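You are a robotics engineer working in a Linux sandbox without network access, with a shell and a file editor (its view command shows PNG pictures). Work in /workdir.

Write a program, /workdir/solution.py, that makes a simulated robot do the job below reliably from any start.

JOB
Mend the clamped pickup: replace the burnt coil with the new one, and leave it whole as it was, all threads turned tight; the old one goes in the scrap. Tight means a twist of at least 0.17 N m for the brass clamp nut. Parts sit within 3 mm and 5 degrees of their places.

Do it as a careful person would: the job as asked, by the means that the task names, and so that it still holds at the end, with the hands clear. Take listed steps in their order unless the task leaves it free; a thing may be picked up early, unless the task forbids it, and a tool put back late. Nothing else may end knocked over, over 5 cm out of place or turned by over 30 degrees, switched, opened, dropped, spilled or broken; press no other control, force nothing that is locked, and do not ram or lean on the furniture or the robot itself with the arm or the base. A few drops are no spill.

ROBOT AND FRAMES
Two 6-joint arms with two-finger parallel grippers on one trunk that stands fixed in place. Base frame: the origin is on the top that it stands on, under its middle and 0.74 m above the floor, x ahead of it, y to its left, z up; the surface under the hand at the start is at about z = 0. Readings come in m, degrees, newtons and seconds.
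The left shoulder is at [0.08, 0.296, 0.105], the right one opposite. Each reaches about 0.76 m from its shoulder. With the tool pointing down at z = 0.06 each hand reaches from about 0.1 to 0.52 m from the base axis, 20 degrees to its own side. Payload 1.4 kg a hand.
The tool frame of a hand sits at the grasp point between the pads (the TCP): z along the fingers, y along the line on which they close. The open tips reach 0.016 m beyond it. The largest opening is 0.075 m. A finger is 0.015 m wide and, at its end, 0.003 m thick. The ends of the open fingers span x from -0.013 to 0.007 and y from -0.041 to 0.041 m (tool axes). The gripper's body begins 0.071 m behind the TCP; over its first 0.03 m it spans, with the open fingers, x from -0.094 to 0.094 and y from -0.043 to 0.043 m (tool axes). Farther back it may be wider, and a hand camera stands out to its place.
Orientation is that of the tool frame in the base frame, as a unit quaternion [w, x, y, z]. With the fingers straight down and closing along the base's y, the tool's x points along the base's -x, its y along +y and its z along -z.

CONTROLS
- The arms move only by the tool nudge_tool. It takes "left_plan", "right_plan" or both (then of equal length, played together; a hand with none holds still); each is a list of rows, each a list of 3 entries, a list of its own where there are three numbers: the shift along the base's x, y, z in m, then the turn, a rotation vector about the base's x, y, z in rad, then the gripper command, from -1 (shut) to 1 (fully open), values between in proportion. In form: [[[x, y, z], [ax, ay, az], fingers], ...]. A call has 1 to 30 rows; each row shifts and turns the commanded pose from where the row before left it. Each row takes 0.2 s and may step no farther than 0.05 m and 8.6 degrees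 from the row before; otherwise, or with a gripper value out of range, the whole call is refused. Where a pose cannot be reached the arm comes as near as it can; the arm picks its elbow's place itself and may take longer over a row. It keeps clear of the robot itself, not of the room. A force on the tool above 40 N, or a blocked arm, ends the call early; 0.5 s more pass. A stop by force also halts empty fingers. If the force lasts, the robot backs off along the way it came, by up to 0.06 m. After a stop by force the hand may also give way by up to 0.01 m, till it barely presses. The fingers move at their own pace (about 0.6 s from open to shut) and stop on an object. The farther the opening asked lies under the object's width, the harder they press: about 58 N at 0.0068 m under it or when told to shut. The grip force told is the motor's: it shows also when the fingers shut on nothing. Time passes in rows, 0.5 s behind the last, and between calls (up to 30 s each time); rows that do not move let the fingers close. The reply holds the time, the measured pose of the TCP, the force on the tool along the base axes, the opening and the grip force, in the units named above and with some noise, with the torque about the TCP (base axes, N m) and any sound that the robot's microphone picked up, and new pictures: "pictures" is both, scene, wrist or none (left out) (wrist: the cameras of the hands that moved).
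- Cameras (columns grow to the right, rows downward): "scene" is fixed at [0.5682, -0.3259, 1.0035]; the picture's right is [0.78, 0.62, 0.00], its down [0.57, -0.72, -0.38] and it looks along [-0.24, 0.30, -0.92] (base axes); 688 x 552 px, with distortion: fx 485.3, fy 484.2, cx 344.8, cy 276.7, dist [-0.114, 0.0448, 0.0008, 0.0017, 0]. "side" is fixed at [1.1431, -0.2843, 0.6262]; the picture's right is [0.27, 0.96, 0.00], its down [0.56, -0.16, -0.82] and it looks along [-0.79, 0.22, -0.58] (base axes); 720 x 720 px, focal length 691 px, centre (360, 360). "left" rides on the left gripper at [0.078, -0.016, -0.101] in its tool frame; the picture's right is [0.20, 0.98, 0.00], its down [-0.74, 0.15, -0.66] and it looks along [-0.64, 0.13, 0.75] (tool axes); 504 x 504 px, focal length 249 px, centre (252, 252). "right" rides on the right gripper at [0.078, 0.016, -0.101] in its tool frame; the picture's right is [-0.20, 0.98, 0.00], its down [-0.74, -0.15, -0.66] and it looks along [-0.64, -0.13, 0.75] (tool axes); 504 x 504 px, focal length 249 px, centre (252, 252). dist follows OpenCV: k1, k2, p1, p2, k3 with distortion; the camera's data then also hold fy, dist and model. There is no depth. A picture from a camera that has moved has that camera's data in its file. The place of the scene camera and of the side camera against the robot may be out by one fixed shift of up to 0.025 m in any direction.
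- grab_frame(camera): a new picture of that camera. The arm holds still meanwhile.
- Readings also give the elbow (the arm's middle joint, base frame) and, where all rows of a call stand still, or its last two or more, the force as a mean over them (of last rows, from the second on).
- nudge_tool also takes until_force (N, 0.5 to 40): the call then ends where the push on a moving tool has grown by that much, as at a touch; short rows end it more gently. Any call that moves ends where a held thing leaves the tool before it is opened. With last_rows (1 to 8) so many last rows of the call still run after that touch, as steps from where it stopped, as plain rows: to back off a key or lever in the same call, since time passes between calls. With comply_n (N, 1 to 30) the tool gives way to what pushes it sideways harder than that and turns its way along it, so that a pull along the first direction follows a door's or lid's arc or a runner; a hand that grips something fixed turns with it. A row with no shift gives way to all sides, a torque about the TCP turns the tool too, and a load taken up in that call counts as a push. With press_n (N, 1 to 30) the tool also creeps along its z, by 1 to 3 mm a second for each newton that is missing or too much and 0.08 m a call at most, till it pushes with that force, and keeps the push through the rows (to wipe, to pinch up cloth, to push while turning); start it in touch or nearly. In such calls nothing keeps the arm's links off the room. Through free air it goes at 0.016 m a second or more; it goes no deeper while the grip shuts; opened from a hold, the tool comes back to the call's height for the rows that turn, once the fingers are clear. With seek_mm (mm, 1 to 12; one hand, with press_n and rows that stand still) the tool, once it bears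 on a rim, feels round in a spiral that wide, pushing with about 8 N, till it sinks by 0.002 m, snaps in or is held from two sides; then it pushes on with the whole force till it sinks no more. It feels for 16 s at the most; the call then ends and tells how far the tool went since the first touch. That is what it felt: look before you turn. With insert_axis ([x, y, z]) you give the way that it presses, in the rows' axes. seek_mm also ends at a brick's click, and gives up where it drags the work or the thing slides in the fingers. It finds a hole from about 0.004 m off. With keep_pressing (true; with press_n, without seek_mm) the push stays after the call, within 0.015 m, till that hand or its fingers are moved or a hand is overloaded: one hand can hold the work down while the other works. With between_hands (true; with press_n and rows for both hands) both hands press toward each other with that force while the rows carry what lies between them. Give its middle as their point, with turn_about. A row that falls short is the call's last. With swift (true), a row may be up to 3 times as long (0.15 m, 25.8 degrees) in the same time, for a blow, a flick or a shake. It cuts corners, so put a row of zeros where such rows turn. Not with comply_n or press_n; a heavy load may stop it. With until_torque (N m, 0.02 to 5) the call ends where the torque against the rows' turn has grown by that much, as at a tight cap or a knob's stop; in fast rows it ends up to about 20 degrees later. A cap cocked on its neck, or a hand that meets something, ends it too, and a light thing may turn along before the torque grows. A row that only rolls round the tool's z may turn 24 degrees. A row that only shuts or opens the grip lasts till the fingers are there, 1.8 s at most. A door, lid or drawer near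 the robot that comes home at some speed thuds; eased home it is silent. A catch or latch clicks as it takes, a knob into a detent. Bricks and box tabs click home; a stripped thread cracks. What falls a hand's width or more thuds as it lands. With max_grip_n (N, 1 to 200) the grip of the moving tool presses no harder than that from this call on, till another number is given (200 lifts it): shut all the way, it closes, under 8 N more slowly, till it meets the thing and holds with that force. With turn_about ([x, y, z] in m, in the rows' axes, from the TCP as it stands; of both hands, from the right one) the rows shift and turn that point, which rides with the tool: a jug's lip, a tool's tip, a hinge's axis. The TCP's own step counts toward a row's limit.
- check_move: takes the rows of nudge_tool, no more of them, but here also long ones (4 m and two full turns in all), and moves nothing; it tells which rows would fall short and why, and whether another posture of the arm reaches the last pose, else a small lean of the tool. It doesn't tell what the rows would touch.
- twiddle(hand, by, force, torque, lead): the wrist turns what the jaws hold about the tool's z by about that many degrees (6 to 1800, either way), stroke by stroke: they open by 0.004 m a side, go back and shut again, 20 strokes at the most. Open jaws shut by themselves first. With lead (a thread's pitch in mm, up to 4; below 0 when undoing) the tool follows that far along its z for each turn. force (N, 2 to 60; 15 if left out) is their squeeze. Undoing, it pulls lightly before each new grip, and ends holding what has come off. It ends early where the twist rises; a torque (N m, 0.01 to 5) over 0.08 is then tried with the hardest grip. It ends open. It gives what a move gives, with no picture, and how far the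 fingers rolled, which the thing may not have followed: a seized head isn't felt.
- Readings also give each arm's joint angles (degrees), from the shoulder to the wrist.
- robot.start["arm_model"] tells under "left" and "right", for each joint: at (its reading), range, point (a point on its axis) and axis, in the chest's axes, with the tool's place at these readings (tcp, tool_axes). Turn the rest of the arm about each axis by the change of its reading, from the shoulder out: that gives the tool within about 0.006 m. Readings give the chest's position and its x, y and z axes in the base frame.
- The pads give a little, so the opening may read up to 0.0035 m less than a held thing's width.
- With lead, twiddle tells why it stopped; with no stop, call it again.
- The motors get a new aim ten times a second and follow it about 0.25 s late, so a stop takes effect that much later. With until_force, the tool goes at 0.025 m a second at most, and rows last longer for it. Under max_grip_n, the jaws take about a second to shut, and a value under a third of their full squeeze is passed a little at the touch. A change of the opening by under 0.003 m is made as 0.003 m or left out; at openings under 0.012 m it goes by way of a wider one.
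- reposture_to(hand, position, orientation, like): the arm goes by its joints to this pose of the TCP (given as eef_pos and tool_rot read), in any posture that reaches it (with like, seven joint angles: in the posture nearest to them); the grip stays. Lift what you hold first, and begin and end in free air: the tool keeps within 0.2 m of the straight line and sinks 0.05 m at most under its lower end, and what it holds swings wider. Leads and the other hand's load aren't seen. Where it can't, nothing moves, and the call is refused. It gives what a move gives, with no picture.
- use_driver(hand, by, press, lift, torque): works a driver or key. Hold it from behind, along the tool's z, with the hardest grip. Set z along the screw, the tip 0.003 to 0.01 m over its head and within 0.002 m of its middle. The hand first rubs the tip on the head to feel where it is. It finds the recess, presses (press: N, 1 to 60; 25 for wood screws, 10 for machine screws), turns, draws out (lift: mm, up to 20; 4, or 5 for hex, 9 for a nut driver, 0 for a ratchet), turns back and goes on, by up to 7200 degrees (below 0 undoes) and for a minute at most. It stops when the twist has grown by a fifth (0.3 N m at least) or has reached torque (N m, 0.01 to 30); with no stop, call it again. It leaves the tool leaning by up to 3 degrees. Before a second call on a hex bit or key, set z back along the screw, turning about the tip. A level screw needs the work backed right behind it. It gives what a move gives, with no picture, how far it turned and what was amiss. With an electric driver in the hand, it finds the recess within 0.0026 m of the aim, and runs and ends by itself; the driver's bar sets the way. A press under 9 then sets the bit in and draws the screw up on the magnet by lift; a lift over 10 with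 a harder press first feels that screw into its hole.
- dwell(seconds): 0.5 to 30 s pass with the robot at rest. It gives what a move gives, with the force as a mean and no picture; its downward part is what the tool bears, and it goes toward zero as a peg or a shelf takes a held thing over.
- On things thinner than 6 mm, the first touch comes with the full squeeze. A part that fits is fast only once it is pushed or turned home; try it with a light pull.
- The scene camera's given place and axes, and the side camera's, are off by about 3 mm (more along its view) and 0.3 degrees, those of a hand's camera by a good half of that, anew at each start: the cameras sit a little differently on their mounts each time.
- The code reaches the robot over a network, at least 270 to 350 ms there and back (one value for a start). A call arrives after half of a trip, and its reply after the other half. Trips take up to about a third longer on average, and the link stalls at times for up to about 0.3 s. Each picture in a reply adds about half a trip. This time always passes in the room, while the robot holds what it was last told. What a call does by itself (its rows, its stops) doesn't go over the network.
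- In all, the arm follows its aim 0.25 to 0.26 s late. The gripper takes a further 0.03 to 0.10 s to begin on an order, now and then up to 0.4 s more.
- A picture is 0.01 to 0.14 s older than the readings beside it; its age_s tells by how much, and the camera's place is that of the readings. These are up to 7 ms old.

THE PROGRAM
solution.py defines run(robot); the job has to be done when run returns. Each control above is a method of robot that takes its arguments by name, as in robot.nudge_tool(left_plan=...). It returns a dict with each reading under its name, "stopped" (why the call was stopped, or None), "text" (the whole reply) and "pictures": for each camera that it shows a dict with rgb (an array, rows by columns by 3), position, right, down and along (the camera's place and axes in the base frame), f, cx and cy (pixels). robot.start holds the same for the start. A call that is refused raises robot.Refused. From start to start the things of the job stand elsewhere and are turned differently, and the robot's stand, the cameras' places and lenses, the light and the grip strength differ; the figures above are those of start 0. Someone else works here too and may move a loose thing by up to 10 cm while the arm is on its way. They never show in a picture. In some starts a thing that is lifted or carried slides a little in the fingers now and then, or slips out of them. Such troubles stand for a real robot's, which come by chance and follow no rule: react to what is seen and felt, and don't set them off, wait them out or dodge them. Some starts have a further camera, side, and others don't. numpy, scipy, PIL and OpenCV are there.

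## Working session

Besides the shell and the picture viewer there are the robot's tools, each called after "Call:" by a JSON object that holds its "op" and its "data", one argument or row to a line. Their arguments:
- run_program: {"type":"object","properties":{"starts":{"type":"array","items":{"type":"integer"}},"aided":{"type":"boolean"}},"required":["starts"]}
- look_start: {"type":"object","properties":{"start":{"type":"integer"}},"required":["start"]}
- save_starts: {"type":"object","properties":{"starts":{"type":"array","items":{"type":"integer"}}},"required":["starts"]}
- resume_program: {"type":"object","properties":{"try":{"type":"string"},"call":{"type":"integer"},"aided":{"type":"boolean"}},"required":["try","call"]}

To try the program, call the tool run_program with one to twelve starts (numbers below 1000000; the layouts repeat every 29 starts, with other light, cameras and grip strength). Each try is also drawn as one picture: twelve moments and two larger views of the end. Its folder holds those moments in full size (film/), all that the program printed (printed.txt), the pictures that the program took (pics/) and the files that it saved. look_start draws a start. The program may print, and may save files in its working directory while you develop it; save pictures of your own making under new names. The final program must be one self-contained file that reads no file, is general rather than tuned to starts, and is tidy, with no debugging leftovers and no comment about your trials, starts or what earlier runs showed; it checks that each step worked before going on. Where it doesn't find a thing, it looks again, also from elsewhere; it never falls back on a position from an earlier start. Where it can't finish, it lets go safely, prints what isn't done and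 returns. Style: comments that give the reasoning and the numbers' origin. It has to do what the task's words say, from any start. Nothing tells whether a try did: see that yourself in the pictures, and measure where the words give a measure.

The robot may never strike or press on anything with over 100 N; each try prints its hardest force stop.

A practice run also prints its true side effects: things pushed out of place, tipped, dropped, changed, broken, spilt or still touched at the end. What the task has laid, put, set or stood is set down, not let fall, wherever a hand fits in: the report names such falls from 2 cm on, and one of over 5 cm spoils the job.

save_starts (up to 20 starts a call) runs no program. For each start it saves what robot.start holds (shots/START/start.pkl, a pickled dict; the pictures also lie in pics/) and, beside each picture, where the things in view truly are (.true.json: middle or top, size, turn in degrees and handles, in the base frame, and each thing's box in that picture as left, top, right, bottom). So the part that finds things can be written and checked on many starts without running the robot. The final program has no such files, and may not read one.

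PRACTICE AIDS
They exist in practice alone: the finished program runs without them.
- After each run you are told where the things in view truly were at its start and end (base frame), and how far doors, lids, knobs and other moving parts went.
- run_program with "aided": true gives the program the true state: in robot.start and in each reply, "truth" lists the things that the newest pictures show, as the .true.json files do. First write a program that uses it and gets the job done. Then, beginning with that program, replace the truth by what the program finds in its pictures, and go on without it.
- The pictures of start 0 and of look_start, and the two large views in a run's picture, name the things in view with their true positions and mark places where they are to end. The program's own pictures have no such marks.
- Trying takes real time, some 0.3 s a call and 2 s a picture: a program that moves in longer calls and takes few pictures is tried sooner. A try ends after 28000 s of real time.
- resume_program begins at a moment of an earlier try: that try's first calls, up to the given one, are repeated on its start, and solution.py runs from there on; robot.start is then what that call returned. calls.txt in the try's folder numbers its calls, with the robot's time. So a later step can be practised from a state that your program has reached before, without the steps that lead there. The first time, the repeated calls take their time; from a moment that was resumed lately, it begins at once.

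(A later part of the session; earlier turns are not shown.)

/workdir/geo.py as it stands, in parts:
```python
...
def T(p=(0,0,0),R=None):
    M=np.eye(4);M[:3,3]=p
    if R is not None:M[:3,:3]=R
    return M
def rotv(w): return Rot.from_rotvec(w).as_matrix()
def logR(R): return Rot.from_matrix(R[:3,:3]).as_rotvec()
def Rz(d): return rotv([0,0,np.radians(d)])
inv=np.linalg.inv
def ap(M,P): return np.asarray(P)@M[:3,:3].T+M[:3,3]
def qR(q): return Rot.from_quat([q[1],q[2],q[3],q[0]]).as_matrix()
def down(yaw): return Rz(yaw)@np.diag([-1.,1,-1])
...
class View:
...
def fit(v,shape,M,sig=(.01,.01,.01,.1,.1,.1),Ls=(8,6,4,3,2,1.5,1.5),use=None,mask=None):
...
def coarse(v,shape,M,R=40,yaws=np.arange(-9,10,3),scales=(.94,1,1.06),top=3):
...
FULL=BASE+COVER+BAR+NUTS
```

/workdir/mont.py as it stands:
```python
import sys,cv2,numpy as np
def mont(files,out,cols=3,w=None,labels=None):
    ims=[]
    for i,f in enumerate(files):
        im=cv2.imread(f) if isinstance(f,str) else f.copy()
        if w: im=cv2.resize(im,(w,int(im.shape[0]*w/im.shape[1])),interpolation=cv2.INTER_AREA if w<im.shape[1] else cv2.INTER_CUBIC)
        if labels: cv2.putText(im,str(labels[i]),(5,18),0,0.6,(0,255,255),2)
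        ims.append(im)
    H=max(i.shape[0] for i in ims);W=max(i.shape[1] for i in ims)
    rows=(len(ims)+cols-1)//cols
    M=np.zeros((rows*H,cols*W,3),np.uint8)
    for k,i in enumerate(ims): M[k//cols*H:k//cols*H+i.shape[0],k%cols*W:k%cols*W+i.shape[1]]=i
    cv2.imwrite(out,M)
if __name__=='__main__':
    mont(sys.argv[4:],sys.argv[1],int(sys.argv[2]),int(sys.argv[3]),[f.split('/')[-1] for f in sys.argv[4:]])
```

View /workdir/v/a.png

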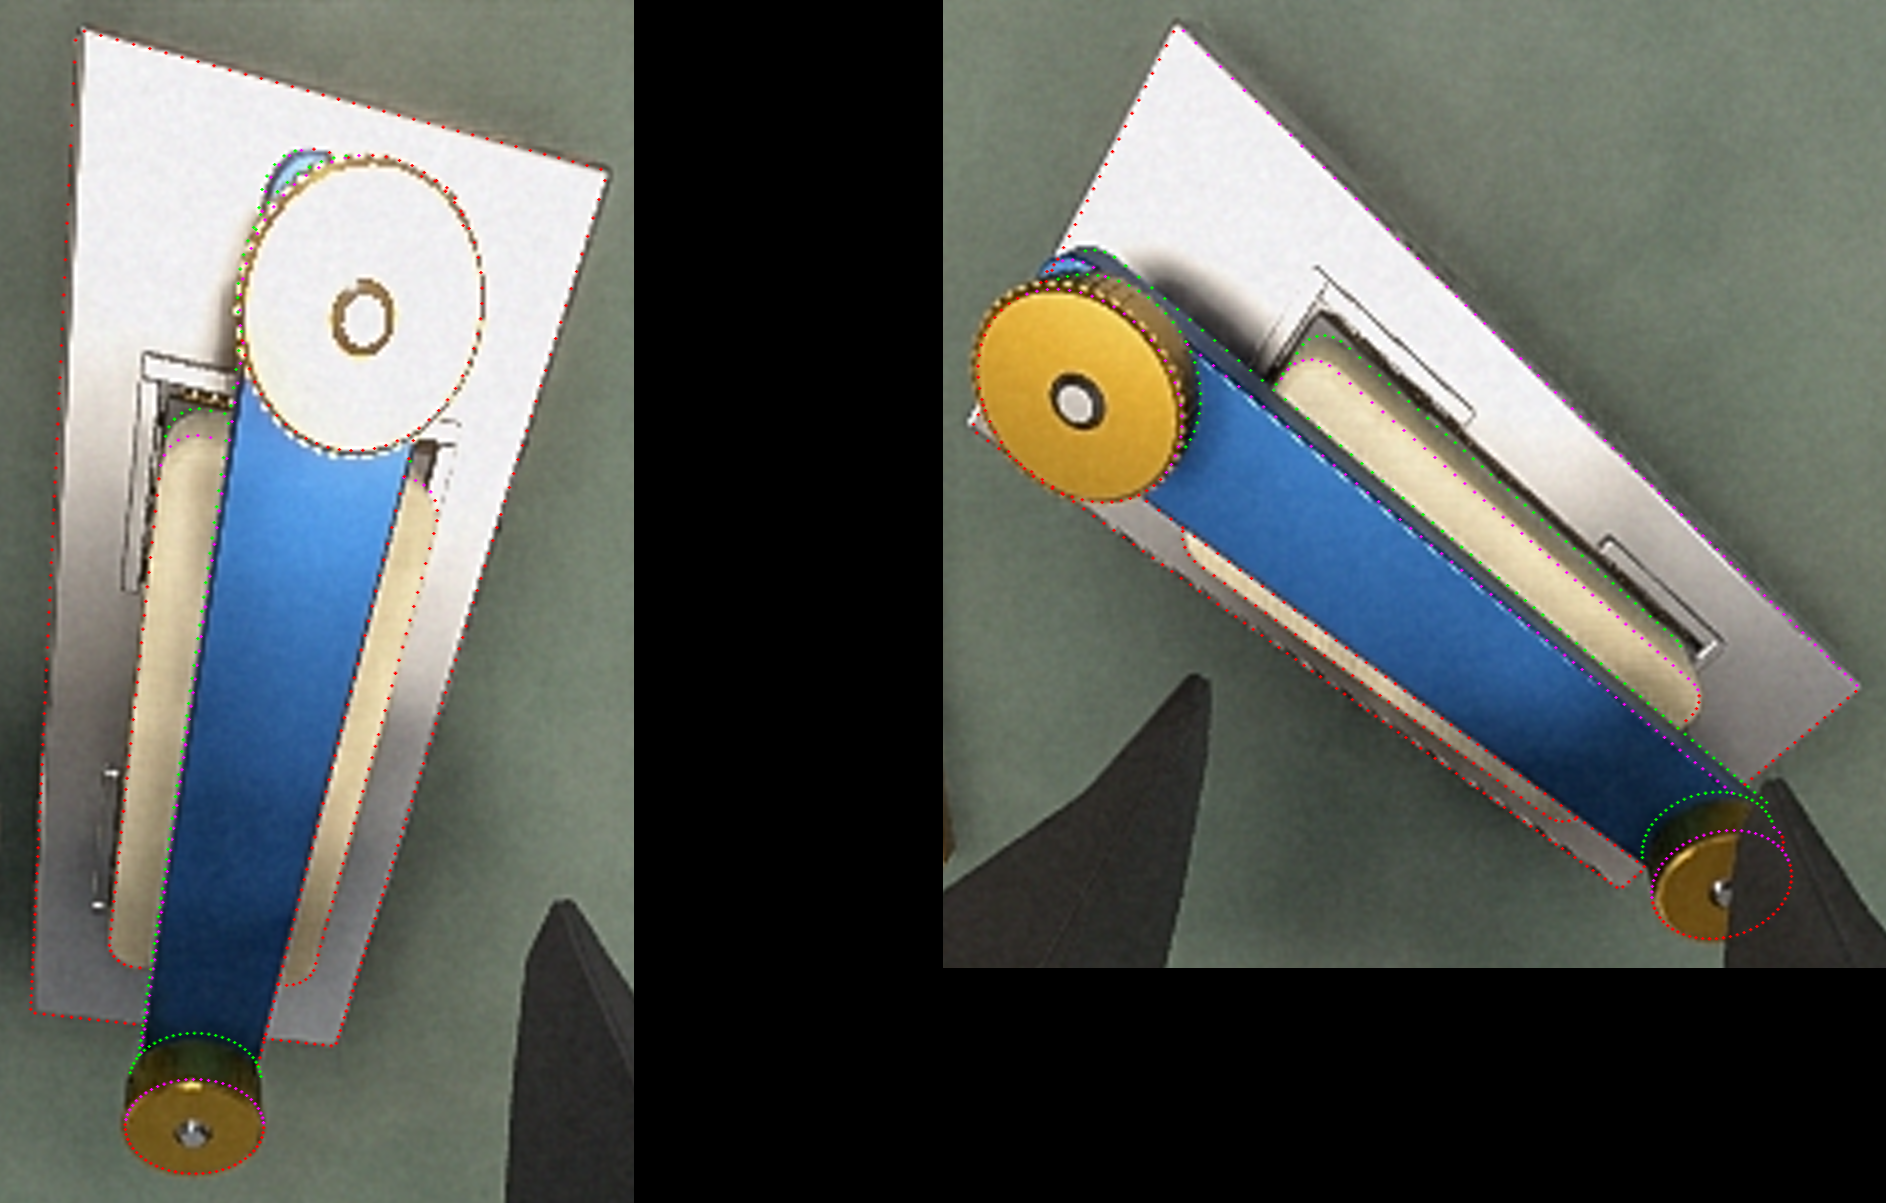

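```bash
cd /workdir; cat > dev.py <<'E'
from geo import *
import pickle
class Arm:
    def __init__(s,robot,h):
        s.r,s.h=robot,h;s.last=robot.start;s.cmd=s.read();s.E=np.eye(4);s.g=1;s.log=[];s.n=0
        if s.last[h+'_gripper_width']<0.07: s.g=-1 if s.last[h+'_finger_force']>3 else s.last[h+'_gripper_width']/.0375-1
    def read(s): return T(s.last[s.h+'_eef_pos'],qR(s.last[s.h+'_tool_rot']))
    def true(s): return s.E@s.read()
    def say(s,tag):
        l,h=s.last,s.h;t=s.true()
        extra=[x for x in l['text'].split('\n') if not x.startswith(('left_','right_','time_s','chest','left joints','right joints'))]
        print(f"[{s.n}] {tag} t={l['time_s']} p={t[:3,3]*1000} yaw={np.degrees(np.arctan2(-t[1,0],-t[0,0])):.1f} lag={(s.read()[:3,3]-s.cmd[:3,3])*1000} F={l[h+'_contact_force']} M={l[h+'_wrist_torque']} w={l[h+'_gripper_width']} gf={l[h+'_finger_force']}",*extra)
    def call(s,name,**k):
        s.n+=1;r=getattr(s.r,name)(**k)
        if s.h+'_eef_pos' in r: s.last=r
        return r
    def go(s,M,g=None,step=.03,tail=0,tag='go',**k):
        if g is not None:s.g=g
        G=inv(s.E)@M;d=G[:3,3]-s.cmd[:3,3];w=logR(G@inv(s.cmd))
        n=int(max(1,np.ceil(np.linalg.norm(d)/step),np.ceil(np.linalg.norm(w)/.14)))
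        s.call('nudge_tool',**{s.h+'_plan':[[list(d/n),list(w/n),s.g]]*n+[[[0,0,0],[0,0,0],s.g]]*tail},**k)
        s.cmd=G;s.say(tag)
        if s.last['stopped']: s.cmd=s.read()
    def settle(s,M,g=None,n=2):
        s.go(M,g)
        for i in range(n):
            e=M[:3,3]-s.true()[:3,3]
            if np.linalg.norm(e)<.0005:break
            s.go(T(e*.8)@s.E@s.cmd,tag='fix')
    def here(s): return s.E@s.cmd
    def grip(s,g,**k): s.go(s.here(),g,tag='grip',tail=3,**k)
    def pic(s,tag='',cam=None):
        r=s.call('grab_frame',camera=cam or s.h);s.log.append((tag,r,s.last));pickle.dump(s.log,open(f'log_{s.h}.pkl','wb'));s.truth=r.get('truth',[])
        return View(r['pictures'][cam or s.h])
    def locate(s,shape,J,tag='',wide=True):
        v=s.pic(tag);M=inv(s.E@v.pose)@J
        res=[fit(v,shape,m) for _,m in coarse(v,shape,M)] if wide else [fit(v,shape,M,Ls=(4,3,2,1.5,1.5))]
        M,i=max(res,key=lambda a:a[1]['score']);old=s.true()
        s.E=J@inv(M)@inv(v.pose)
        print('  locate',tag,round(i['score'],2),'change',(s.true()[:3,3]-old[:3,3])*1000,np.degrees(logR(s.true()@inv(old))))
    def tw(s,**k):
        s.call('twiddle',hand=s.h,**k);s.cmd=s.read();s.say('twiddle '+str(k));s.g=s.last[s.h+'_gripper_width']/.0375-1
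    def tell(s,*names):
        for t in s.truth:
            if any(n in t['name'] for n in names): print('   truth',t['name'],t.get('centre'),t['yaw'],t.get('tilt'))
E
cat > solution.py <<'E'
import sys;sys.path.insert(0,'/workdir')
from dev import *
def run(robot):
    a=Arm(robot,'left');J=T([.302,.216,0],Rz(-119))
    N=ap(J,[-.062,0,0])
    a.go(T(N+[0,0,.11],down(20)))
    a.locate(FULL,J)
    a.settle(T(N+[0,0,.09],down(20)),g=0)
    a.locate(FULL,J)
    a.settle(T(N+[0,0,.0715],down(20)))
    a.locate(FULL,J)
    a.settle(T(N+[0,0,.0715],down(20)))
    a.grip(-1,max_grip_n=20)
    a.locate(FULL,J)
    a.tw(by=-360,force=40,lead=-1)
    a.locate(FULL,J);a.tell('nut','jig')
    a.tw(by=-360,force=20,lead=1)
    a.locate(FULL,J);a.tell('nut','jig')
E
```

```text
(no output)
```

Call:
{"op": "run_program", "data": {
  "starts": [2],
  "aided": true
}}

```text
start 2: the program ran to its end; ended at 90 s after 19 calls; force stops 0; side effects: none; picture: runs/004_start2/film.png
truly, at the start (base frame, m): potting jig middle [0.302, 0.216, 0.033], turned -119.0 degrees; magnet plate middle [0.302, 0.216, 0.028], turned -119.0 degrees; new coil middle [0.243, 0.061, 0.016], turned 139.0 degrees; cream pickup cover middle [0.302, 0.216, 0.034], turned -119.0 degrees; blue clamp bar middle [0.302, 0.216, 0.048], turned -119.0 degrees; brass clamp nut middle [0.332, 0.27, 0.059], turned -119.0 degrees; brass clamp nut middle [0.272, 0.162, 0.059], turned -119.0 degrees; scrap top [0.369, -0.284, 0.004], turned -115.0 degrees; scrap tray middle [0.369, -0.284, 0.013], turned -115.0 degrees; pickup leaflet middle [0.609, 0.078, 0.133], turned -85.0 degrees; coil board middle [0.294, -0.022, 0.005], turned -89.0 degrees; blue cloth middle [0.366,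 0.643, 0.019], its own corners [[0.316, 0.63, 0.001], [0.378, 0.555, 0.001], [0.385, 0.576, 0.063], [0.406, 0.781, 0.001]], 24% lying open
truly, at the end (base frame, m): potting jig middle [0.302, 0.216, 0.033], turned -119.0 degrees; magnet plate middle [0.302, 0.216, 0.028], turned -119.0 degrees; new coil middle [0.243, 0.061, 0.016], turned 139.0 degrees; cream pickup cover middle [0.302, 0.216, 0.034], turned -119.0 degrees; blue clamp bar middle [0.302, 0.216, 0.048], turned -119.0 degrees; brass clamp nut middle [0.332, 0.27, 0.061], turned -142.0 degrees; brass clamp nut middle [0.272, 0.162, 0.059], turned -119.0 degrees; scrap top [0.369, -0.284, 0.004], turned -115.0 degrees; scrap tray middle [0.369, -0.284, 0.013], turned -115.0 degrees; coil board middle [0.294, -0.022, 0.005], turned -89.0 degrees; pickup leaflet middle [0.609, 0.078, 0.133], turned -85.0 degrees; blue cloth middle [0.366, 0.643, 0.019], its own corners [[0.316, 0.63, 0.001], [0.378, 0.555, 0.001], [0.385, 0.576, 0.063], [0.406, 0.781, 0.001]], 24% lying open; grey t-shirt middle [0.115, 0.656, 0.041], its own corners (two of the hem, then the upper outer ends) [[-0.021, 0.7, 0.002], [0.115, 0.674, 0.001], [0.029, 0.579, 0.003], [0.045, 0.735, 0.001]], the middle of its top edge [0.254, 0.647, 0.009], 13% lying open
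[1] go t=1.4 p=[332.3 271.2 110. ] yaw=19.6 lag=[0.24 0.97 0.  ] F=[4.1, 0.7, 0.8] M=[-0.04, 0.02, -0.09] w=0.075 gf=0.0
  locate  0.92 change [-1.11  1.62  0.22] [0.96 0.77 0.39]
[3] go t=3.8 p=[332.23 272.76  90.8 ] yaw=20.3 lag=[0.18 2.54 0.76] F=[2.5, -1.0, -0.2] M=[0.02, 0.03, 0.02] w=0.038 gf=0.0
[4] fix t=4.9 p=[331.52 270.38  89.17] yaw=20.0 lag=[-0.38  2.17 -0.23] F=[1.8, -0.1, 0.0] M=[0.07, -0.01, -0.04] w=0.038 gf=0.1
[5] fix t=5.9 p=[331.53 269.67  89.56] yaw=19.8 lag=[-0.8   1.59 -0.49] F=[-0.6, 0.6, -0.9] M=[0.01, -0.03, -0.01] w=0.038 gf=0.1
  locate  0.93 change [ 1.03  0.03 -1.19] [-0.16  0.13 -0.  ]
[7] go t=7.8 p=[332.69 271.43  71.89] yaw=20.1 lag=[0.64 1.2  0.39] F=[-1.1, 0.3, 1.4] M=[0.01, 0.05, 0.0] w=0.038 gf=0.0
[8] fix t=8.8 p=[331.49 270.43  71.2 ] yaw=20.0 lag=[-0.05  1.17 -0.01] F=[1.4, 0.0, 0.9] M=[0.06, 0.04, 0.05] w=0.038 gf=0.1
[9] fix t=9.9 p=[331.69 270.13  71.29] yaw=19.8 lag=[-0.31  1.03 -0.16] F=[-1.7, 0.1, -0.4] M=[0.02, 0.04, -0.03] w=0.038 gf=0.1
  locate  0.93 change [ 0.9   0.35 -0.07] [-0.35  0.08 -0.15]
[11] go t=11.6 p=[331.99 270.48  71.03] yaw=19.7 lag=[-0.06  0.25 -0.47] F=[2.3, 0.4, 1.6] M=[0.0, 0.0, -0.02] w=0.038 gf=0.0
[12] fix t=12.7 p=[331.99 270.48  71.03] yaw=19.7 lag=[-0.1   0.45 -0.85] F=[3.3, 0.7, -0.1] M=[0.02, 0.02, -0.02] w=0.038 gf=0.0
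[13] fix t=13.7 p=[331.71 269.57  71.73] yaw=19.6 lag=[-0.45 -0.25 -0.53] F=[1.8, -0.1, -0.5] M=[0.0, 0.01, -0.01] w=0.038 gf=0.0
[14] grip t=16.0 p=[331.9  271.28  71.54] yaw=19.8 lag=[-0.25  1.45 -0.73] F=[2.0, -0.4, 1.8] M=[0.05, 0.02, 0.0] w=0.0242 gf=18.8
  locate  0.91 change [-0.75 -1.14  0.81] [ 0.8  -0.25  0.28]
[16] twiddle {'by': -360, 'force': 40, 'lead': -1} t=58.8 p=[332.69 270.07  76.02] yaw=18.7 lag=[0. 0. 0.] F=[-1.2, -0.3, 0.2] M=[0.0, -0.02, -0.04] w=0.0377 gf=0.1 fingers rolled: -360.0 strokes: 4
  locate  0.91 change [ 0.21  0.65 -0.81] [-0.3  -0.    0.15]
   truth potting jig [0.302, 0.216, 0.033] -119.0 0
   truth brass clamp nut [0.332, 0.27, 0.06] -125.0 0
   truth brass clamp nut [0.272, 0.162, 0.059] -119.0 0
[18] twiddle {'by': -360, 'force': 20, 'lead': 1} t=89.7 p=[332.23 270.18  76.81] yaw=17.7 lag=[0. 0. 0.] F=[1.4, 0.7, 0.6] M=[0.03, 0.01, -0.04] w=0.0375 gf=0.1 fingers rolled: -360.0 strokes: 3
  locate  0.87 change [-0.59 -1.29 -0.31] [-0.05  0.15 -0.3 ]
   truth potting jig [0.302, 0.216, 0.033] -119.0 0
   truth brass clamp nut [0.332, 0.27, 0.061] -142.0 0
   truth brass clamp nut [0.272, 0.162, 0.059] -119.0 0
```

```bash
cd /workdir; cat > solution.py <<'E'
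import sys;sys.path.insert(0,'/workdir')
from dev import *
import time
def run(robot):
    a=Arm(robot,'left');J=T([.302,.216,0],Rz(-119))
    N=ap(J,[-.062,0,0])
    a.locate(FULL,J)
    z=.0735
    for i in range(4):
        a.settle(T(N+[0,0,z],down(20)),g=0)
        t=time.time()
        a.tw(by=-1080,force=20,lead=-1);print('real',time.time()-t)
        a.locate(BASE+COVER+BAR+NUTS[1:],J);a.tell('nut','jig')
        z+=.003
        if a.last['left_finger_force']>3: break
    a.go(T([0,0,.02])@a.here(),g=-1);a.pic();a.tell('nut')
E
```

```text
(no output)
```

Call:
{"op": "resume_program", "data": {
  "try": "runs/004_start2",
  "call": 18,
  "aided": true
}}

```text
start 2: the program ran to its end; ended at 420 s after 19 calls; force stops 0; side effects: none; picture: runs/005_start2/film.png
truly, at the start (base frame, m): potting jig middle [0.302, 0.216, 0.033], turned -119.0 degrees; magnet plate middle [0.302, 0.216, 0.028], turned -119.0 degrees; new coil middle [0.243, 0.061, 0.016], turned 139.0 degrees; cream pickup cover middle [0.302, 0.216, 0.034], turned -119.0 degrees; blue clamp bar middle [0.302, 0.216, 0.048], turned -119.0 degrees; brass clamp nut middle [0.332, 0.27, 0.059], turned -119.0 degrees; brass clamp nut middle [0.272, 0.162, 0.059], turned -119.0 degrees; scrap top [0.369, -0.284, 0.004], turned -115.0 degrees; scrap tray middle [0.369, -0.284, 0.013], turned -115.0 degrees; pickup leaflet middle [0.609, 0.078, 0.133], turned -85.0 degrees; coil board middle [0.294, -0.022, 0.005], turned -89.0 degrees; blue cloth middle [0.366, 0.643, 0.019], its own corners [[0.316, 0.63, 0.001], [0.378, 0.555, 0.001], [0.385, 0.576, 0.063], [0.406, 0.781, 0.001]], 24% lying open
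truly, at the end (base frame, m): potting jig middle [0.302, 0.216, 0.033], turned -119.0 degrees; magnet plate middle [0.302, 0.216, 0.028], turned -119.0 degrees; new coil middle [0.243, 0.061, 0.016], turned 139.0 degrees; cream pickup cover middle [0.302, 0.216, 0.034], turned -119.0 degrees; blue clamp bar middle [0.302, 0.216, 0.048], turned -119.0 degrees; brass clamp nut middle [0.332, 0.27, 0.065], turned 9.0 degrees; brass clamp nut middle [0.272, 0.162, 0.059], turned -119.0 degrees; scrap top [0.369, -0.284, 0.004], turned -115.0 degrees; scrap tray middle [0.369, -0.284, 0.013], turned -115.0 degrees; coil board middle [0.294, -0.022, 0.005], turned -89.0 degrees; pickup leaflet middle [0.609, 0.078, 0.133], turned -85.0 degrees; blue cloth middle [0.366, 0.643, 0.019], its own corners [[0.316, 0.63, 0.001], [0.378, 0.555, 0.001], [0.385, 0.576, 0.063], [0.406, 0.781, 0.001]], 24% lying open; grey t-shirt middle [0.115, 0.656, 0.041], its own corners (two of the hem, then the upper outer ends) [[-0.021, 0.7, 0.002], [0.115, 0.674, 0.001], [0.029, 0.579, 0.003], [0.045, 0.735, 0.001]], the middle of its top edge [0.254, 0.647, 0.009], 13% lying open
302, 0.216, 0.033] -119.0 0
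   truth brass clamp nut [0.332, 0.27, 0.063] 36.0 0
   truth brass clamp nut [0.272, 0.162, 0.059] -119.0 0
[6] go t=189.7 p=[331.86 269.68  77.  ] yaw=19.8 lag=[-0.21 -0.55  0.49] F=[-2.9, 0.9, -0.3] M=[-0.01, 0.0, -0.02] w=0.0403 gf=0.0
[7] fix t=190.7 p=[332.15 269.98  76.69] yaw=19.9 lag=[-0.08 -0.69  0.58] F=[0.3, -0.5, 1.0] M=[-0.03, -0.03, -0.01] w=0.0373 gf=0.1
[8] twiddle {'by': -1080, 'force': 20, 'lead': -1} t=254.6 p=[333.47 273.87  82.16] yaw=88.3 lag=[0. 0. 0.] F=[2.3, -0.1, 0.2] M=[-0.03, -0.02, -0.02] w=0.0366 gf=0.1 fingers rolled: -790.0 strokes: 5
real 29.141700983047485
  locate  0.86 change [-0.8  -0.69 -2.89] [-0.18  1.77 -0.01]
   truth potting jig [0.302, 0.216, 0.033] -119.0 0
   truth brass clamp nut [0.332, 0.27, 0.065] 110.0 0
   truth brass clamp nut [0.272, 0.162, 0.059] -119.0 0
[10] go t=258.0 p=[331.2  271.08  79.76] yaw=20.4 lag=[-0.87  0.85  0.21] F=[-1.6, 0.4, 0.1] M=[0.01, 0.02, 0.03] w=0.0366 gf=0.2
[11] fix t=259.1 p=[331.1  269.98  79.67] yaw=20.2 lag=[-1.66  0.44  0.28] F=[-1.5, 0.4, -0.3] M=[0.0, -0.01, 0.02] w=0.0366 gf=0.0
[12] fix t=260.1 p=[331.37 270.38  79.15] yaw=20.2 lag=[-2.13  0.64 -0.12] F=[-2.3, -0.1, -0.8] M=[-0.01, -0.01, 0.0] w=0.0366 gf=0.0
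[13] twiddle {'by': -1080, 'force': 20, 'lead': -1} t=337.8 p=[333.39 270.89  81.24] yaw=-8.6 lag=[0. 0. 0.] F=[0.2, 0.2, 0.0] M=[-0.03, 0.03, 0.02] w=0.038 gf=0.0 fingers rolled: -690.0 strokes: 6
real 40.25508666038513
  locate  0.77 change [0.48 1.16 3.96] [ 0.53 -1.39 -0.09]
   truth potting jig [0.302, 0.216, 0.033] -119.0 0
   truth brass clamp nut [0.332, 0.27, 0.065] 111.0 0
   truth brass clamp nut [0.272, 0.162, 0.059] -119.0 0
[15] go t=340.2 p=[331.89 270.46  82.45] yaw=19.6 lag=[-0.17  0.23 -0.06] F=[2.4, -0.7, 0.4] M=[0.0, 0.03, -0.03] w=0.038 gf=0.1
[16] twiddle {'by': -1080, 'force': 20, 'lead': -1} t=417.8 p=[334.45 272.95  84.39] yaw=92.3 lag=[0. 0. 0.] F=[0.1, -0.1, -0.2] M=[0.02, 0.03, -0.02] w=0.058 gf=0.0 fingers rolled: -612.0 strokes: 6
real 39.00622224807739
  locate  0.81 change [ 0.35 -1.52 -3.52] [0.02 2.04 0.15]
   truth potting jig [0.302, 0.216, 0.033] -119.0 0
   truth brass clamp nut [0.332, 0.27, 0.065] 9.0 0
   truth brass clamp nut [0.272, 0.162, 0.059] -119.0 0
[18] go t=419.6 p=[334.23 271.37  99.65] yaw=92.6 lag=[-0.49 -0.06 -1.26] F=[-0.1, -0.5, -1.5] M=[0.04, -0.03, -0.03] w=0.046 gf=0.0
   truth brass clamp nut [0.332, 0.27, 0.065] 9.0 0
   truth brass clamp nut [0.272, 0.162, 0.059] -119.0 0
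```

```bash
cd /workdir; head -8 runs/005_start2/printed.txt; cat runs/005_start2/calls.txt | tail -21 | tr '\n' ';'; python3 -c "
import pickle
from geo import *
from mont import mont
L=pickle.load(open('runs/005_start2/log_left.pkl','rb'))
print(L[2][2]['text'])
ims=[cv2.resize(l[1]['pictures']['left']['rgb'][130:290,180:340,::-1],None,fx=4,fy=4,interpolation=cv2.INTER_CUBIC) for l in L]
mont(ims,'v/a.png',3)
"
```

```text
  locate  0.88 change [-0.55  1.03 -1.79] [ 0.05  1.26 -0.04]
[2] go t=91.5 p=[331.9  269.44  73.62] yaw=19.7 lag=[-0.17 -0.79  0.11] F=[2.6, -0.6, 0.0] M=[0.04, 0.01, -0.02] w=0.0375 gf=0.0
[3] fix t=92.5 p=[331.7  270.14  73.62] yaw=19.9 lag=[-0.5  -0.72  0.2 ] F=[-1.1, -0.8, -0.7] M=[0.03, 0.02, 0.0] w=0.0375 gf=0.0
[4] twiddle {'by': -1080, 'force': 20, 'lead': -1} t=187.3 p=[332.26 269.83  81.01] yaw=14.9 lag=[0. 0. 0.] F=[-0.3, -0.7, 0.3] M=[-0.01, 0.03, 0.02] w=0.0564 gf=0.1 fingers rolled: -880.0 strokes: 7
real 52.75603413581848
  locate  0.83 change [1.   2.05 0.56] [0.03 0.1  0.17]
   truth potting jig [0.302, 0.216, 0.033] -119.0 0
   truth brass clamp nut [0.332, 0.27, 0.063] 36.0 0
17 59.1 s grab_frame;18 89.7 s twiddle;19 90.0 s grab_frame;20 91.5 s nudge_tool;21 92.5 s nudge_tool;22 187.3 s twiddle;23 187.7 s grab_frame;24 189.7 s nudge_tool;25 190.7 s nudge_tool;26 254.6 s twiddle;27 254.9 s grab_frame;28 258.0 s nudge_tool;29 259.1 s nudge_tool;30 260.1 s nudge_tool;31 337.8 s twiddle;32 338.1 s grab_frame;33 340.2 s nudge_tool;34 417.8 s twiddle;35 418.1 s grab_frame;36 419.6 s nudge_tool;37 419.9 s grab_frame;time_s: 254.6
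left_eef_pos: [0.3329, 0.2708, 0.0834]
left_tool_rot: [0.013, -0.696, 0.718, -0.005]
left_contact_force: [2.3, -0.1, 0.2]
left_mean force: [1.85, 0.08, 0.87]
left_wrist_torque: [-0.03, -0.02, -0.02]
left_gripper_width: 0.0366
left_finger_force: 0.1
left_joint angles: [-2.7, 0.0, 0.0, 114.0, 64.5, 90.6, 85.4]
left_elbow: [0.08, 0.301, 0.369]
right_eef_pos: [0.3973, -0.2973, 0.1318]
right_tool_rot: [-0.001, 0.002, 1.0, 0.003]
right_contact_force: [1.2, 0.2, -0.5]
right_mean force: [-0.06, -0.08, -0.22]
right_wrist_torque: [-0.04, 0.01, 0.0]
right_gripper_width: 0.075
right_finger_force: 0.2
right_joint angles: [0.2, 24.8, 0.0, 72.7, 82.5, 89.7, 0.5]
right_elbow: [0.191, -0.2989, 0.3451]
chest position: [-0.0002, -0.0, 0.1052]
chest axes: [[1.0, 0.0, 0.0], [0.0, 1.0, 0.0], [0.0, 0.0, 1.0]]
fingers rolled: -790.0
strokes: 5
```

View /workdir/v/a.png

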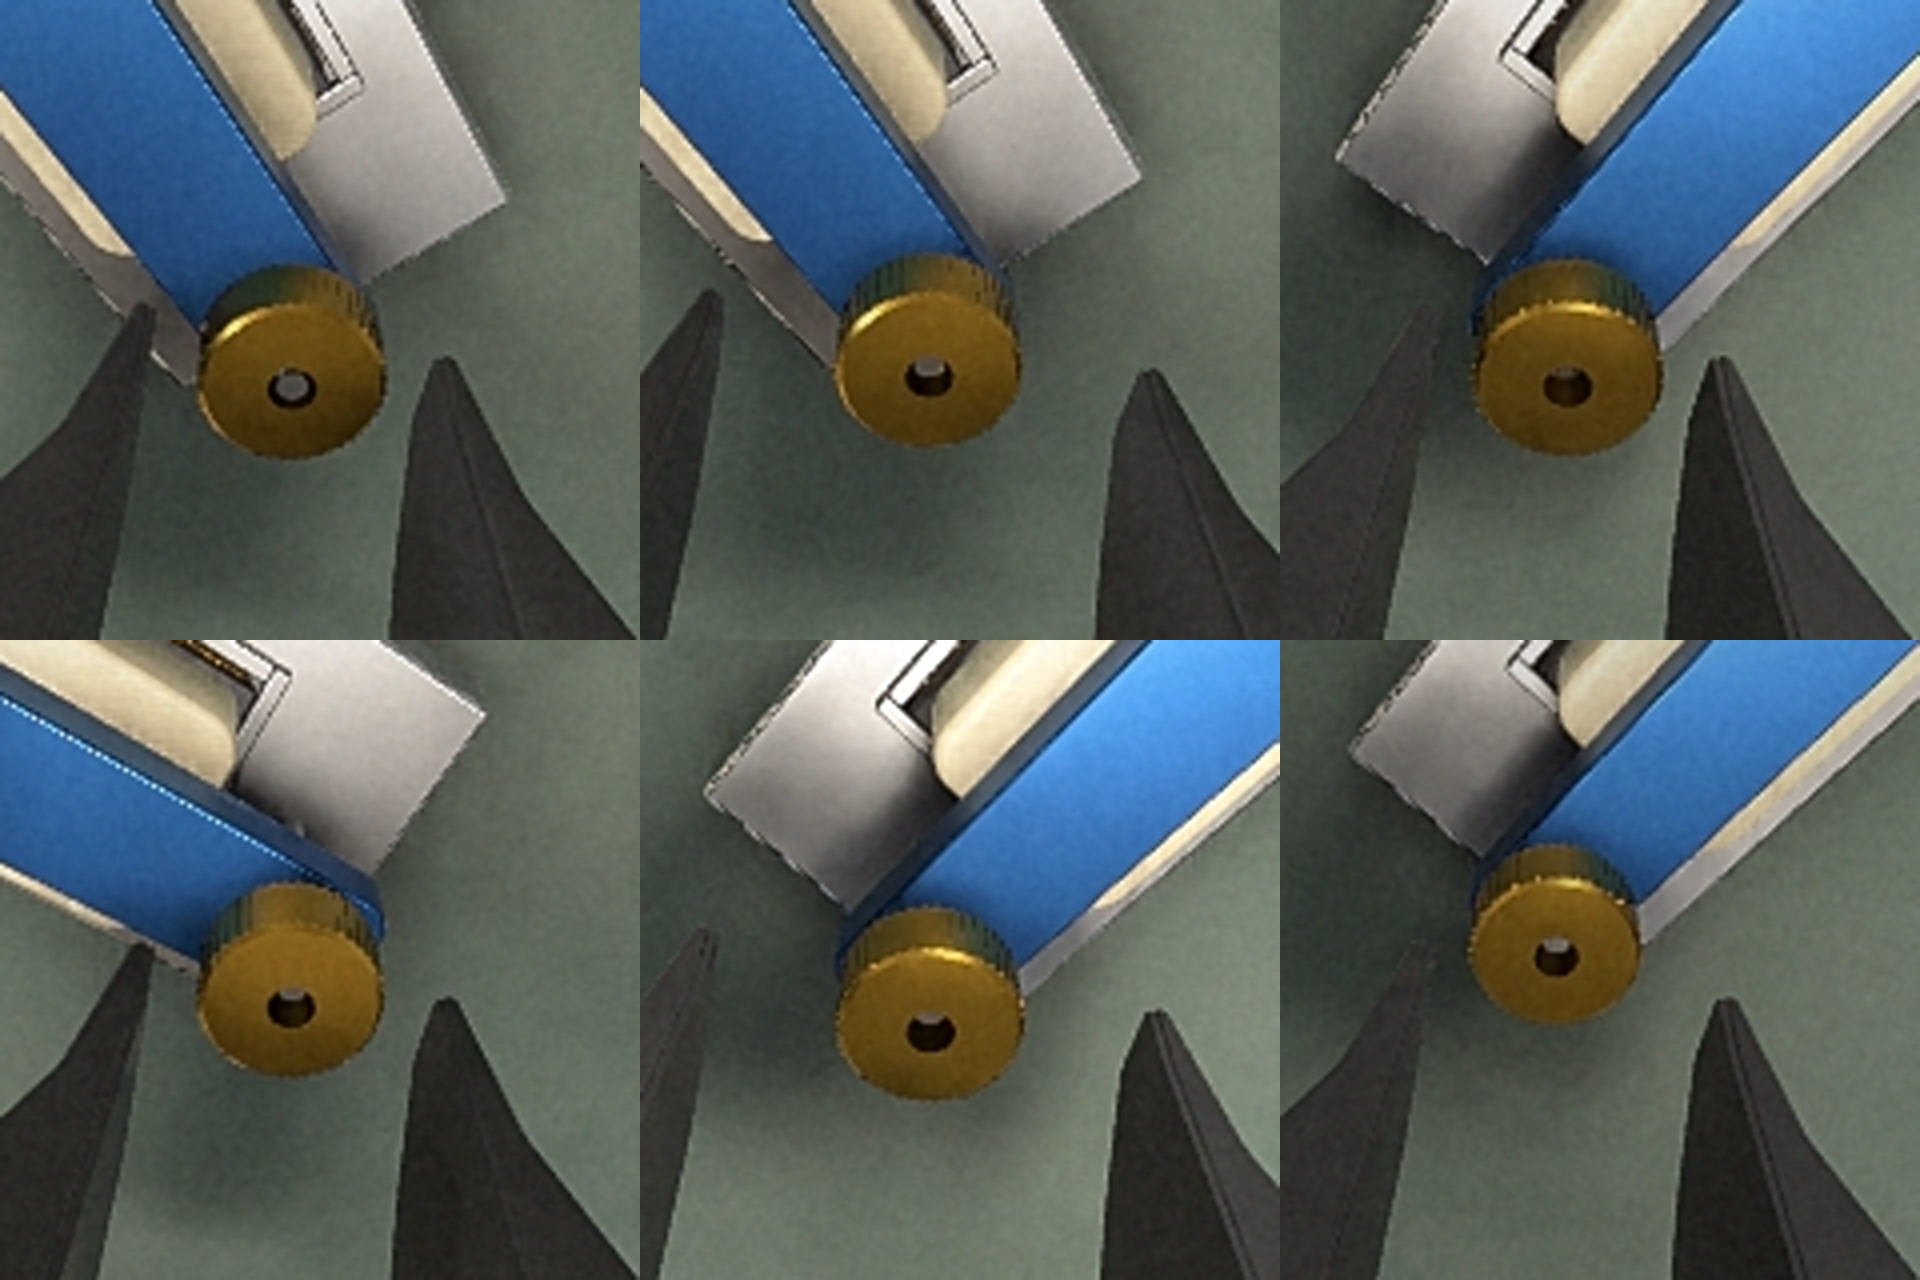

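```bash
cd /workdir; cat > solution.py <<'E'
import sys;sys.path.insert(0,'/workdir')
from dev import *
import time
def run(robot):
    a=Arm(robot,'left');J=T([.302,.216,0],Rz(-119))
    N=ap(J,[-.062,0,0]);S=BASE+COVER+BAR+NUTS[1:]
    a.locate(S,J)
    a.settle(T(N+[0,0,.0765],down(20)),g=0);a.locate(S,J)
    a.settle(T(N+[0,0,.0765],down(20)),g=0)
    a.grip(-1,max_grip_n=30);a.pic()
    for i in range(4):
        a.go(T([0,0,.003])@a.here());a.pic();a.tell('nut')
E
```

```text
(no output)
```

Call:
{"op": "resume_program", "data": {
  "try": "runs/005_start2",
  "call": 27,
  "aided": true
}}

```text
start 2: the program ran to its end; ended at 274 s after 18 calls; force stops 0; side effects: pk nut0 is still touched; picture: runs/006_start2/film.png
truly, at the start (base frame, m): potting jig middle [0.302, 0.216, 0.033], turned -119.0 degrees; magnet plate middle [0.302, 0.216, 0.028], turned -119.0 degrees; new coil middle [0.243, 0.061, 0.016], turned 139.0 degrees; cream pickup cover middle [0.302, 0.216, 0.034], turned -119.0 degrees; blue clamp bar middle [0.302, 0.216, 0.048], turned -119.0 degrees; brass clamp nut middle [0.332, 0.27, 0.059], turned -119.0 degrees; brass clamp nut middle [0.272, 0.162, 0.059], turned -119.0 degrees; scrap top [0.369, -0.284, 0.004], turned -115.0 degrees; scrap tray middle [0.369, -0.284, 0.013], turned -115.0 degrees; pickup leaflet middle [0.609, 0.078, 0.133], turned -85.0 degrees; coil board middle [0.294, -0.022, 0.005], turned -89.0 degrees; blue cloth middle [0.366, 0.643, 0.019], its own corners [[0.316, 0.63, 0.001], [0.378, 0.555, 0.001], [0.385, 0.576, 0.063], [0.406, 0.781, 0.001]], 24% lying open
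truly, at the end (base frame, m): potting jig middle [0.302, 0.216, 0.033], turned -119.0 degrees; magnet plate middle [0.302, 0.216, 0.028], turned -119.0 degrees; new coil middle [0.243, 0.061, 0.016], turned 139.0 degrees; cream pickup cover middle [0.302, 0.216, 0.034], turned -119.0 degrees; blue clamp bar middle [0.302, 0.216, 0.048], turned -119.0 degrees; brass clamp nut middle [0.333, 0.269, 0.075], turned 112.0 degrees; brass clamp nut middle [0.272, 0.162, 0.059], turned -119.0 degrees; scrap top [0.369, -0.284, 0.004], turned -115.0 degrees; scrap tray middle [0.369, -0.284, 0.013], turned -115.0 degrees; coil board middle [0.294, -0.022, 0.005], turned -89.0 degrees; pickup leaflet middle [0.609, 0.078, 0.133], turned -85.0 degrees; blue cloth middle [0.366, 0.643, 0.019], its own corners [[0.316, 0.63, 0.001], [0.378, 0.555, 0.001], [0.385, 0.576, 0.063], [0.406, 0.781, 0.001]], 24% lying open; grey t-shirt middle [0.115, 0.656, 0.041], its own corners (two of the hem, then the upper outer ends) [[-0.021, 0.7, 0.002], [0.115, 0.674, 0.001], [0.029, 0.579, 0.003], [0.045, 0.735, 0.001]], the middle of its top edge [0.254, 0.647, 0.009], 13% lying open
  locate  0.83 change [ 0.63 -0.14 -0.9 ] [ 0.74  3.03 -0.26]
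[2] go t=258.6 p=[330.3  270.66  76.26] yaw=20.4 lag=[-1.74  0.42 -0.33] F=[-1.7, -0.3, -1.7] M=[0.01, 0.03, 0.04] w=0.0366 gf=0.0
[3] fix t=259.6 p=[333.04 270.23  77.01] yaw=20.2 lag=[-0.44  0.36  0.3 ] F=[-2.5, -0.5, -1.8] M=[0.08, -0.04, 0.01] w=0.0366 gf=0.1
[4] fix t=260.7 p=[332.62 270.34  76.64] yaw=20.2 lag=[-0.07  0.47  0.35] F=[0.8, 0.1, 0.7] M=[0.02, -0.02, 0.03] w=0.0366 gf=0.1
  locate  0.9 change [-0.29  2.53 -0.49] [-0.1  -1.08  0.88]
[6] go t=262.5 p=[332.55 270.58  75.81] yaw=20.3 lag=[ 0.52  0.34 -0.67] F=[0.5, 0.8, 0.9] M=[-0.01, 0.01, 0.01] w=0.0366 gf=0.0
[7] fix t=263.5 p=[331.87 269.77  76.03] yaw=20.2 lag=[ 0.24 -0.18 -1.01] F=[2.3, 1.1, -0.1] M=[0.02, -0.01, 0.03] w=0.0366 gf=0.2
[8] fix t=264.6 p=[331.97 269.97  76.23] yaw=20.2 lag=[ 0.19 -0.35 -1.19] F=[-0.3, -0.6, -2.2] M=[0.0, 0.01, 0.02] w=0.0366 gf=0.0
[9] grip t=266.9 p=[332.08 270.27  76.43] yaw=20.0 lag=[ 0.29 -0.05 -0.99] F=[-2.8, 1.0, -0.2] M=[-0.03, -0.05, -0.02] w=0.0239 gf=26.1
[11] go t=268.5 p=[331.85 270.54  78.74] yaw=20.1 lag=[ 0.1   0.22 -1.69] F=[0.7, 0.1, -1.5] M=[-0.01, -0.02, 0.02] w=0.0239 gf=26.5
   truth brass clamp nut [0.332, 0.27, 0.067] 112.0 0
   truth brass clamp nut [0.272, 0.162, 0.059] -119.0 0
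[13] go t=270.0 p=[332.37 270.01  82.02] yaw=20.0 lag=[ 0.6  -0.31 -1.38] F=[0.2, 1.0, -1.9] M=[0.0, -0.02, -0.02] w=0.0239 gf=26.4
   truth brass clamp nut [0.333, 0.27, 0.07] 112.0 0
   truth brass clamp nut [0.272, 0.162, 0.059] -119.0 0
[15] go t=271.6 p=[331.96 269.58  84.63] yaw=20.0 lag=[ 0.2  -0.75 -1.78] F=[0.1, 0.4, -1.3] M=[-0.02, -0.03, 0.0] w=0.0239 gf=26.6
   truth brass clamp nut [0.332, 0.269, 0.073] 112.0 0
   truth brass clamp nut [0.272, 0.162, 0.059] -119.0 0
[17] go t=273.1 p=[332.75 269.56  87.3 ] yaw=20.0 lag=[ 1.   -0.78 -2.08] F=[0.6, 0.4, -1.5] M=[0.0, -0.04, -0.04] w=0.0239 gf=26.5
   truth brass clamp nut [0.333, 0.269, 0.075] 112.0 0
   truth brass clamp nut [0.272, 0.162, 0.059] -119.0 0
```

```bash
cd /workdir; cat > solution.py <<'E'
import sys;sys.path.insert(0,'/workdir')
from dev import *
import time,io,contextlib
def run(robot):
    t=[t for t in robot.start['truth'] if t['name']=='potting jig'][0]
    J=T(t['centre'][:2]+[0],Rz(t['yaw']));h='left' if J[1,3]>0 else 'right'
    a=Arm(robot,h);b=np.array([.06,.3 if h=='left' else -.3])
    d=J[:2,3]-b;az=np.degrees(np.arctan2(d[1],d[0]));rng=np.random.default_rng(0)
    with contextlib.redirect_stdout(io.StringIO()):
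        N=ap(J,[.04,0,0]) 
        for y in [0,-50,-100,-50,0,50,100,50,0]:
            a.go(T(J[:3,3]+[0,0,.095],down(az+y)));a.pic('roll')
        for ax in range(3):
            for s in [1,0,-1,0]:
                a.go(T(J[:3,3]+[0,0,.1]+np.eye(3)[ax]*s*.01,down(az)));a.pic('hyst')
        for i in range(14):
            a.go(T(J[:3,3]+[0,0,.12]+rng.uniform(-1,1,3)*[.04,.04,.02],rotv(np.r_[rng.uniform(-.2,.2,2),0])@down(az+rng.uniform(-90,90))));a.pic('rand')
    pickle.dump((J,h,robot.start),open('meta.pkl','wb'))
E
```

```text
(no output)
```

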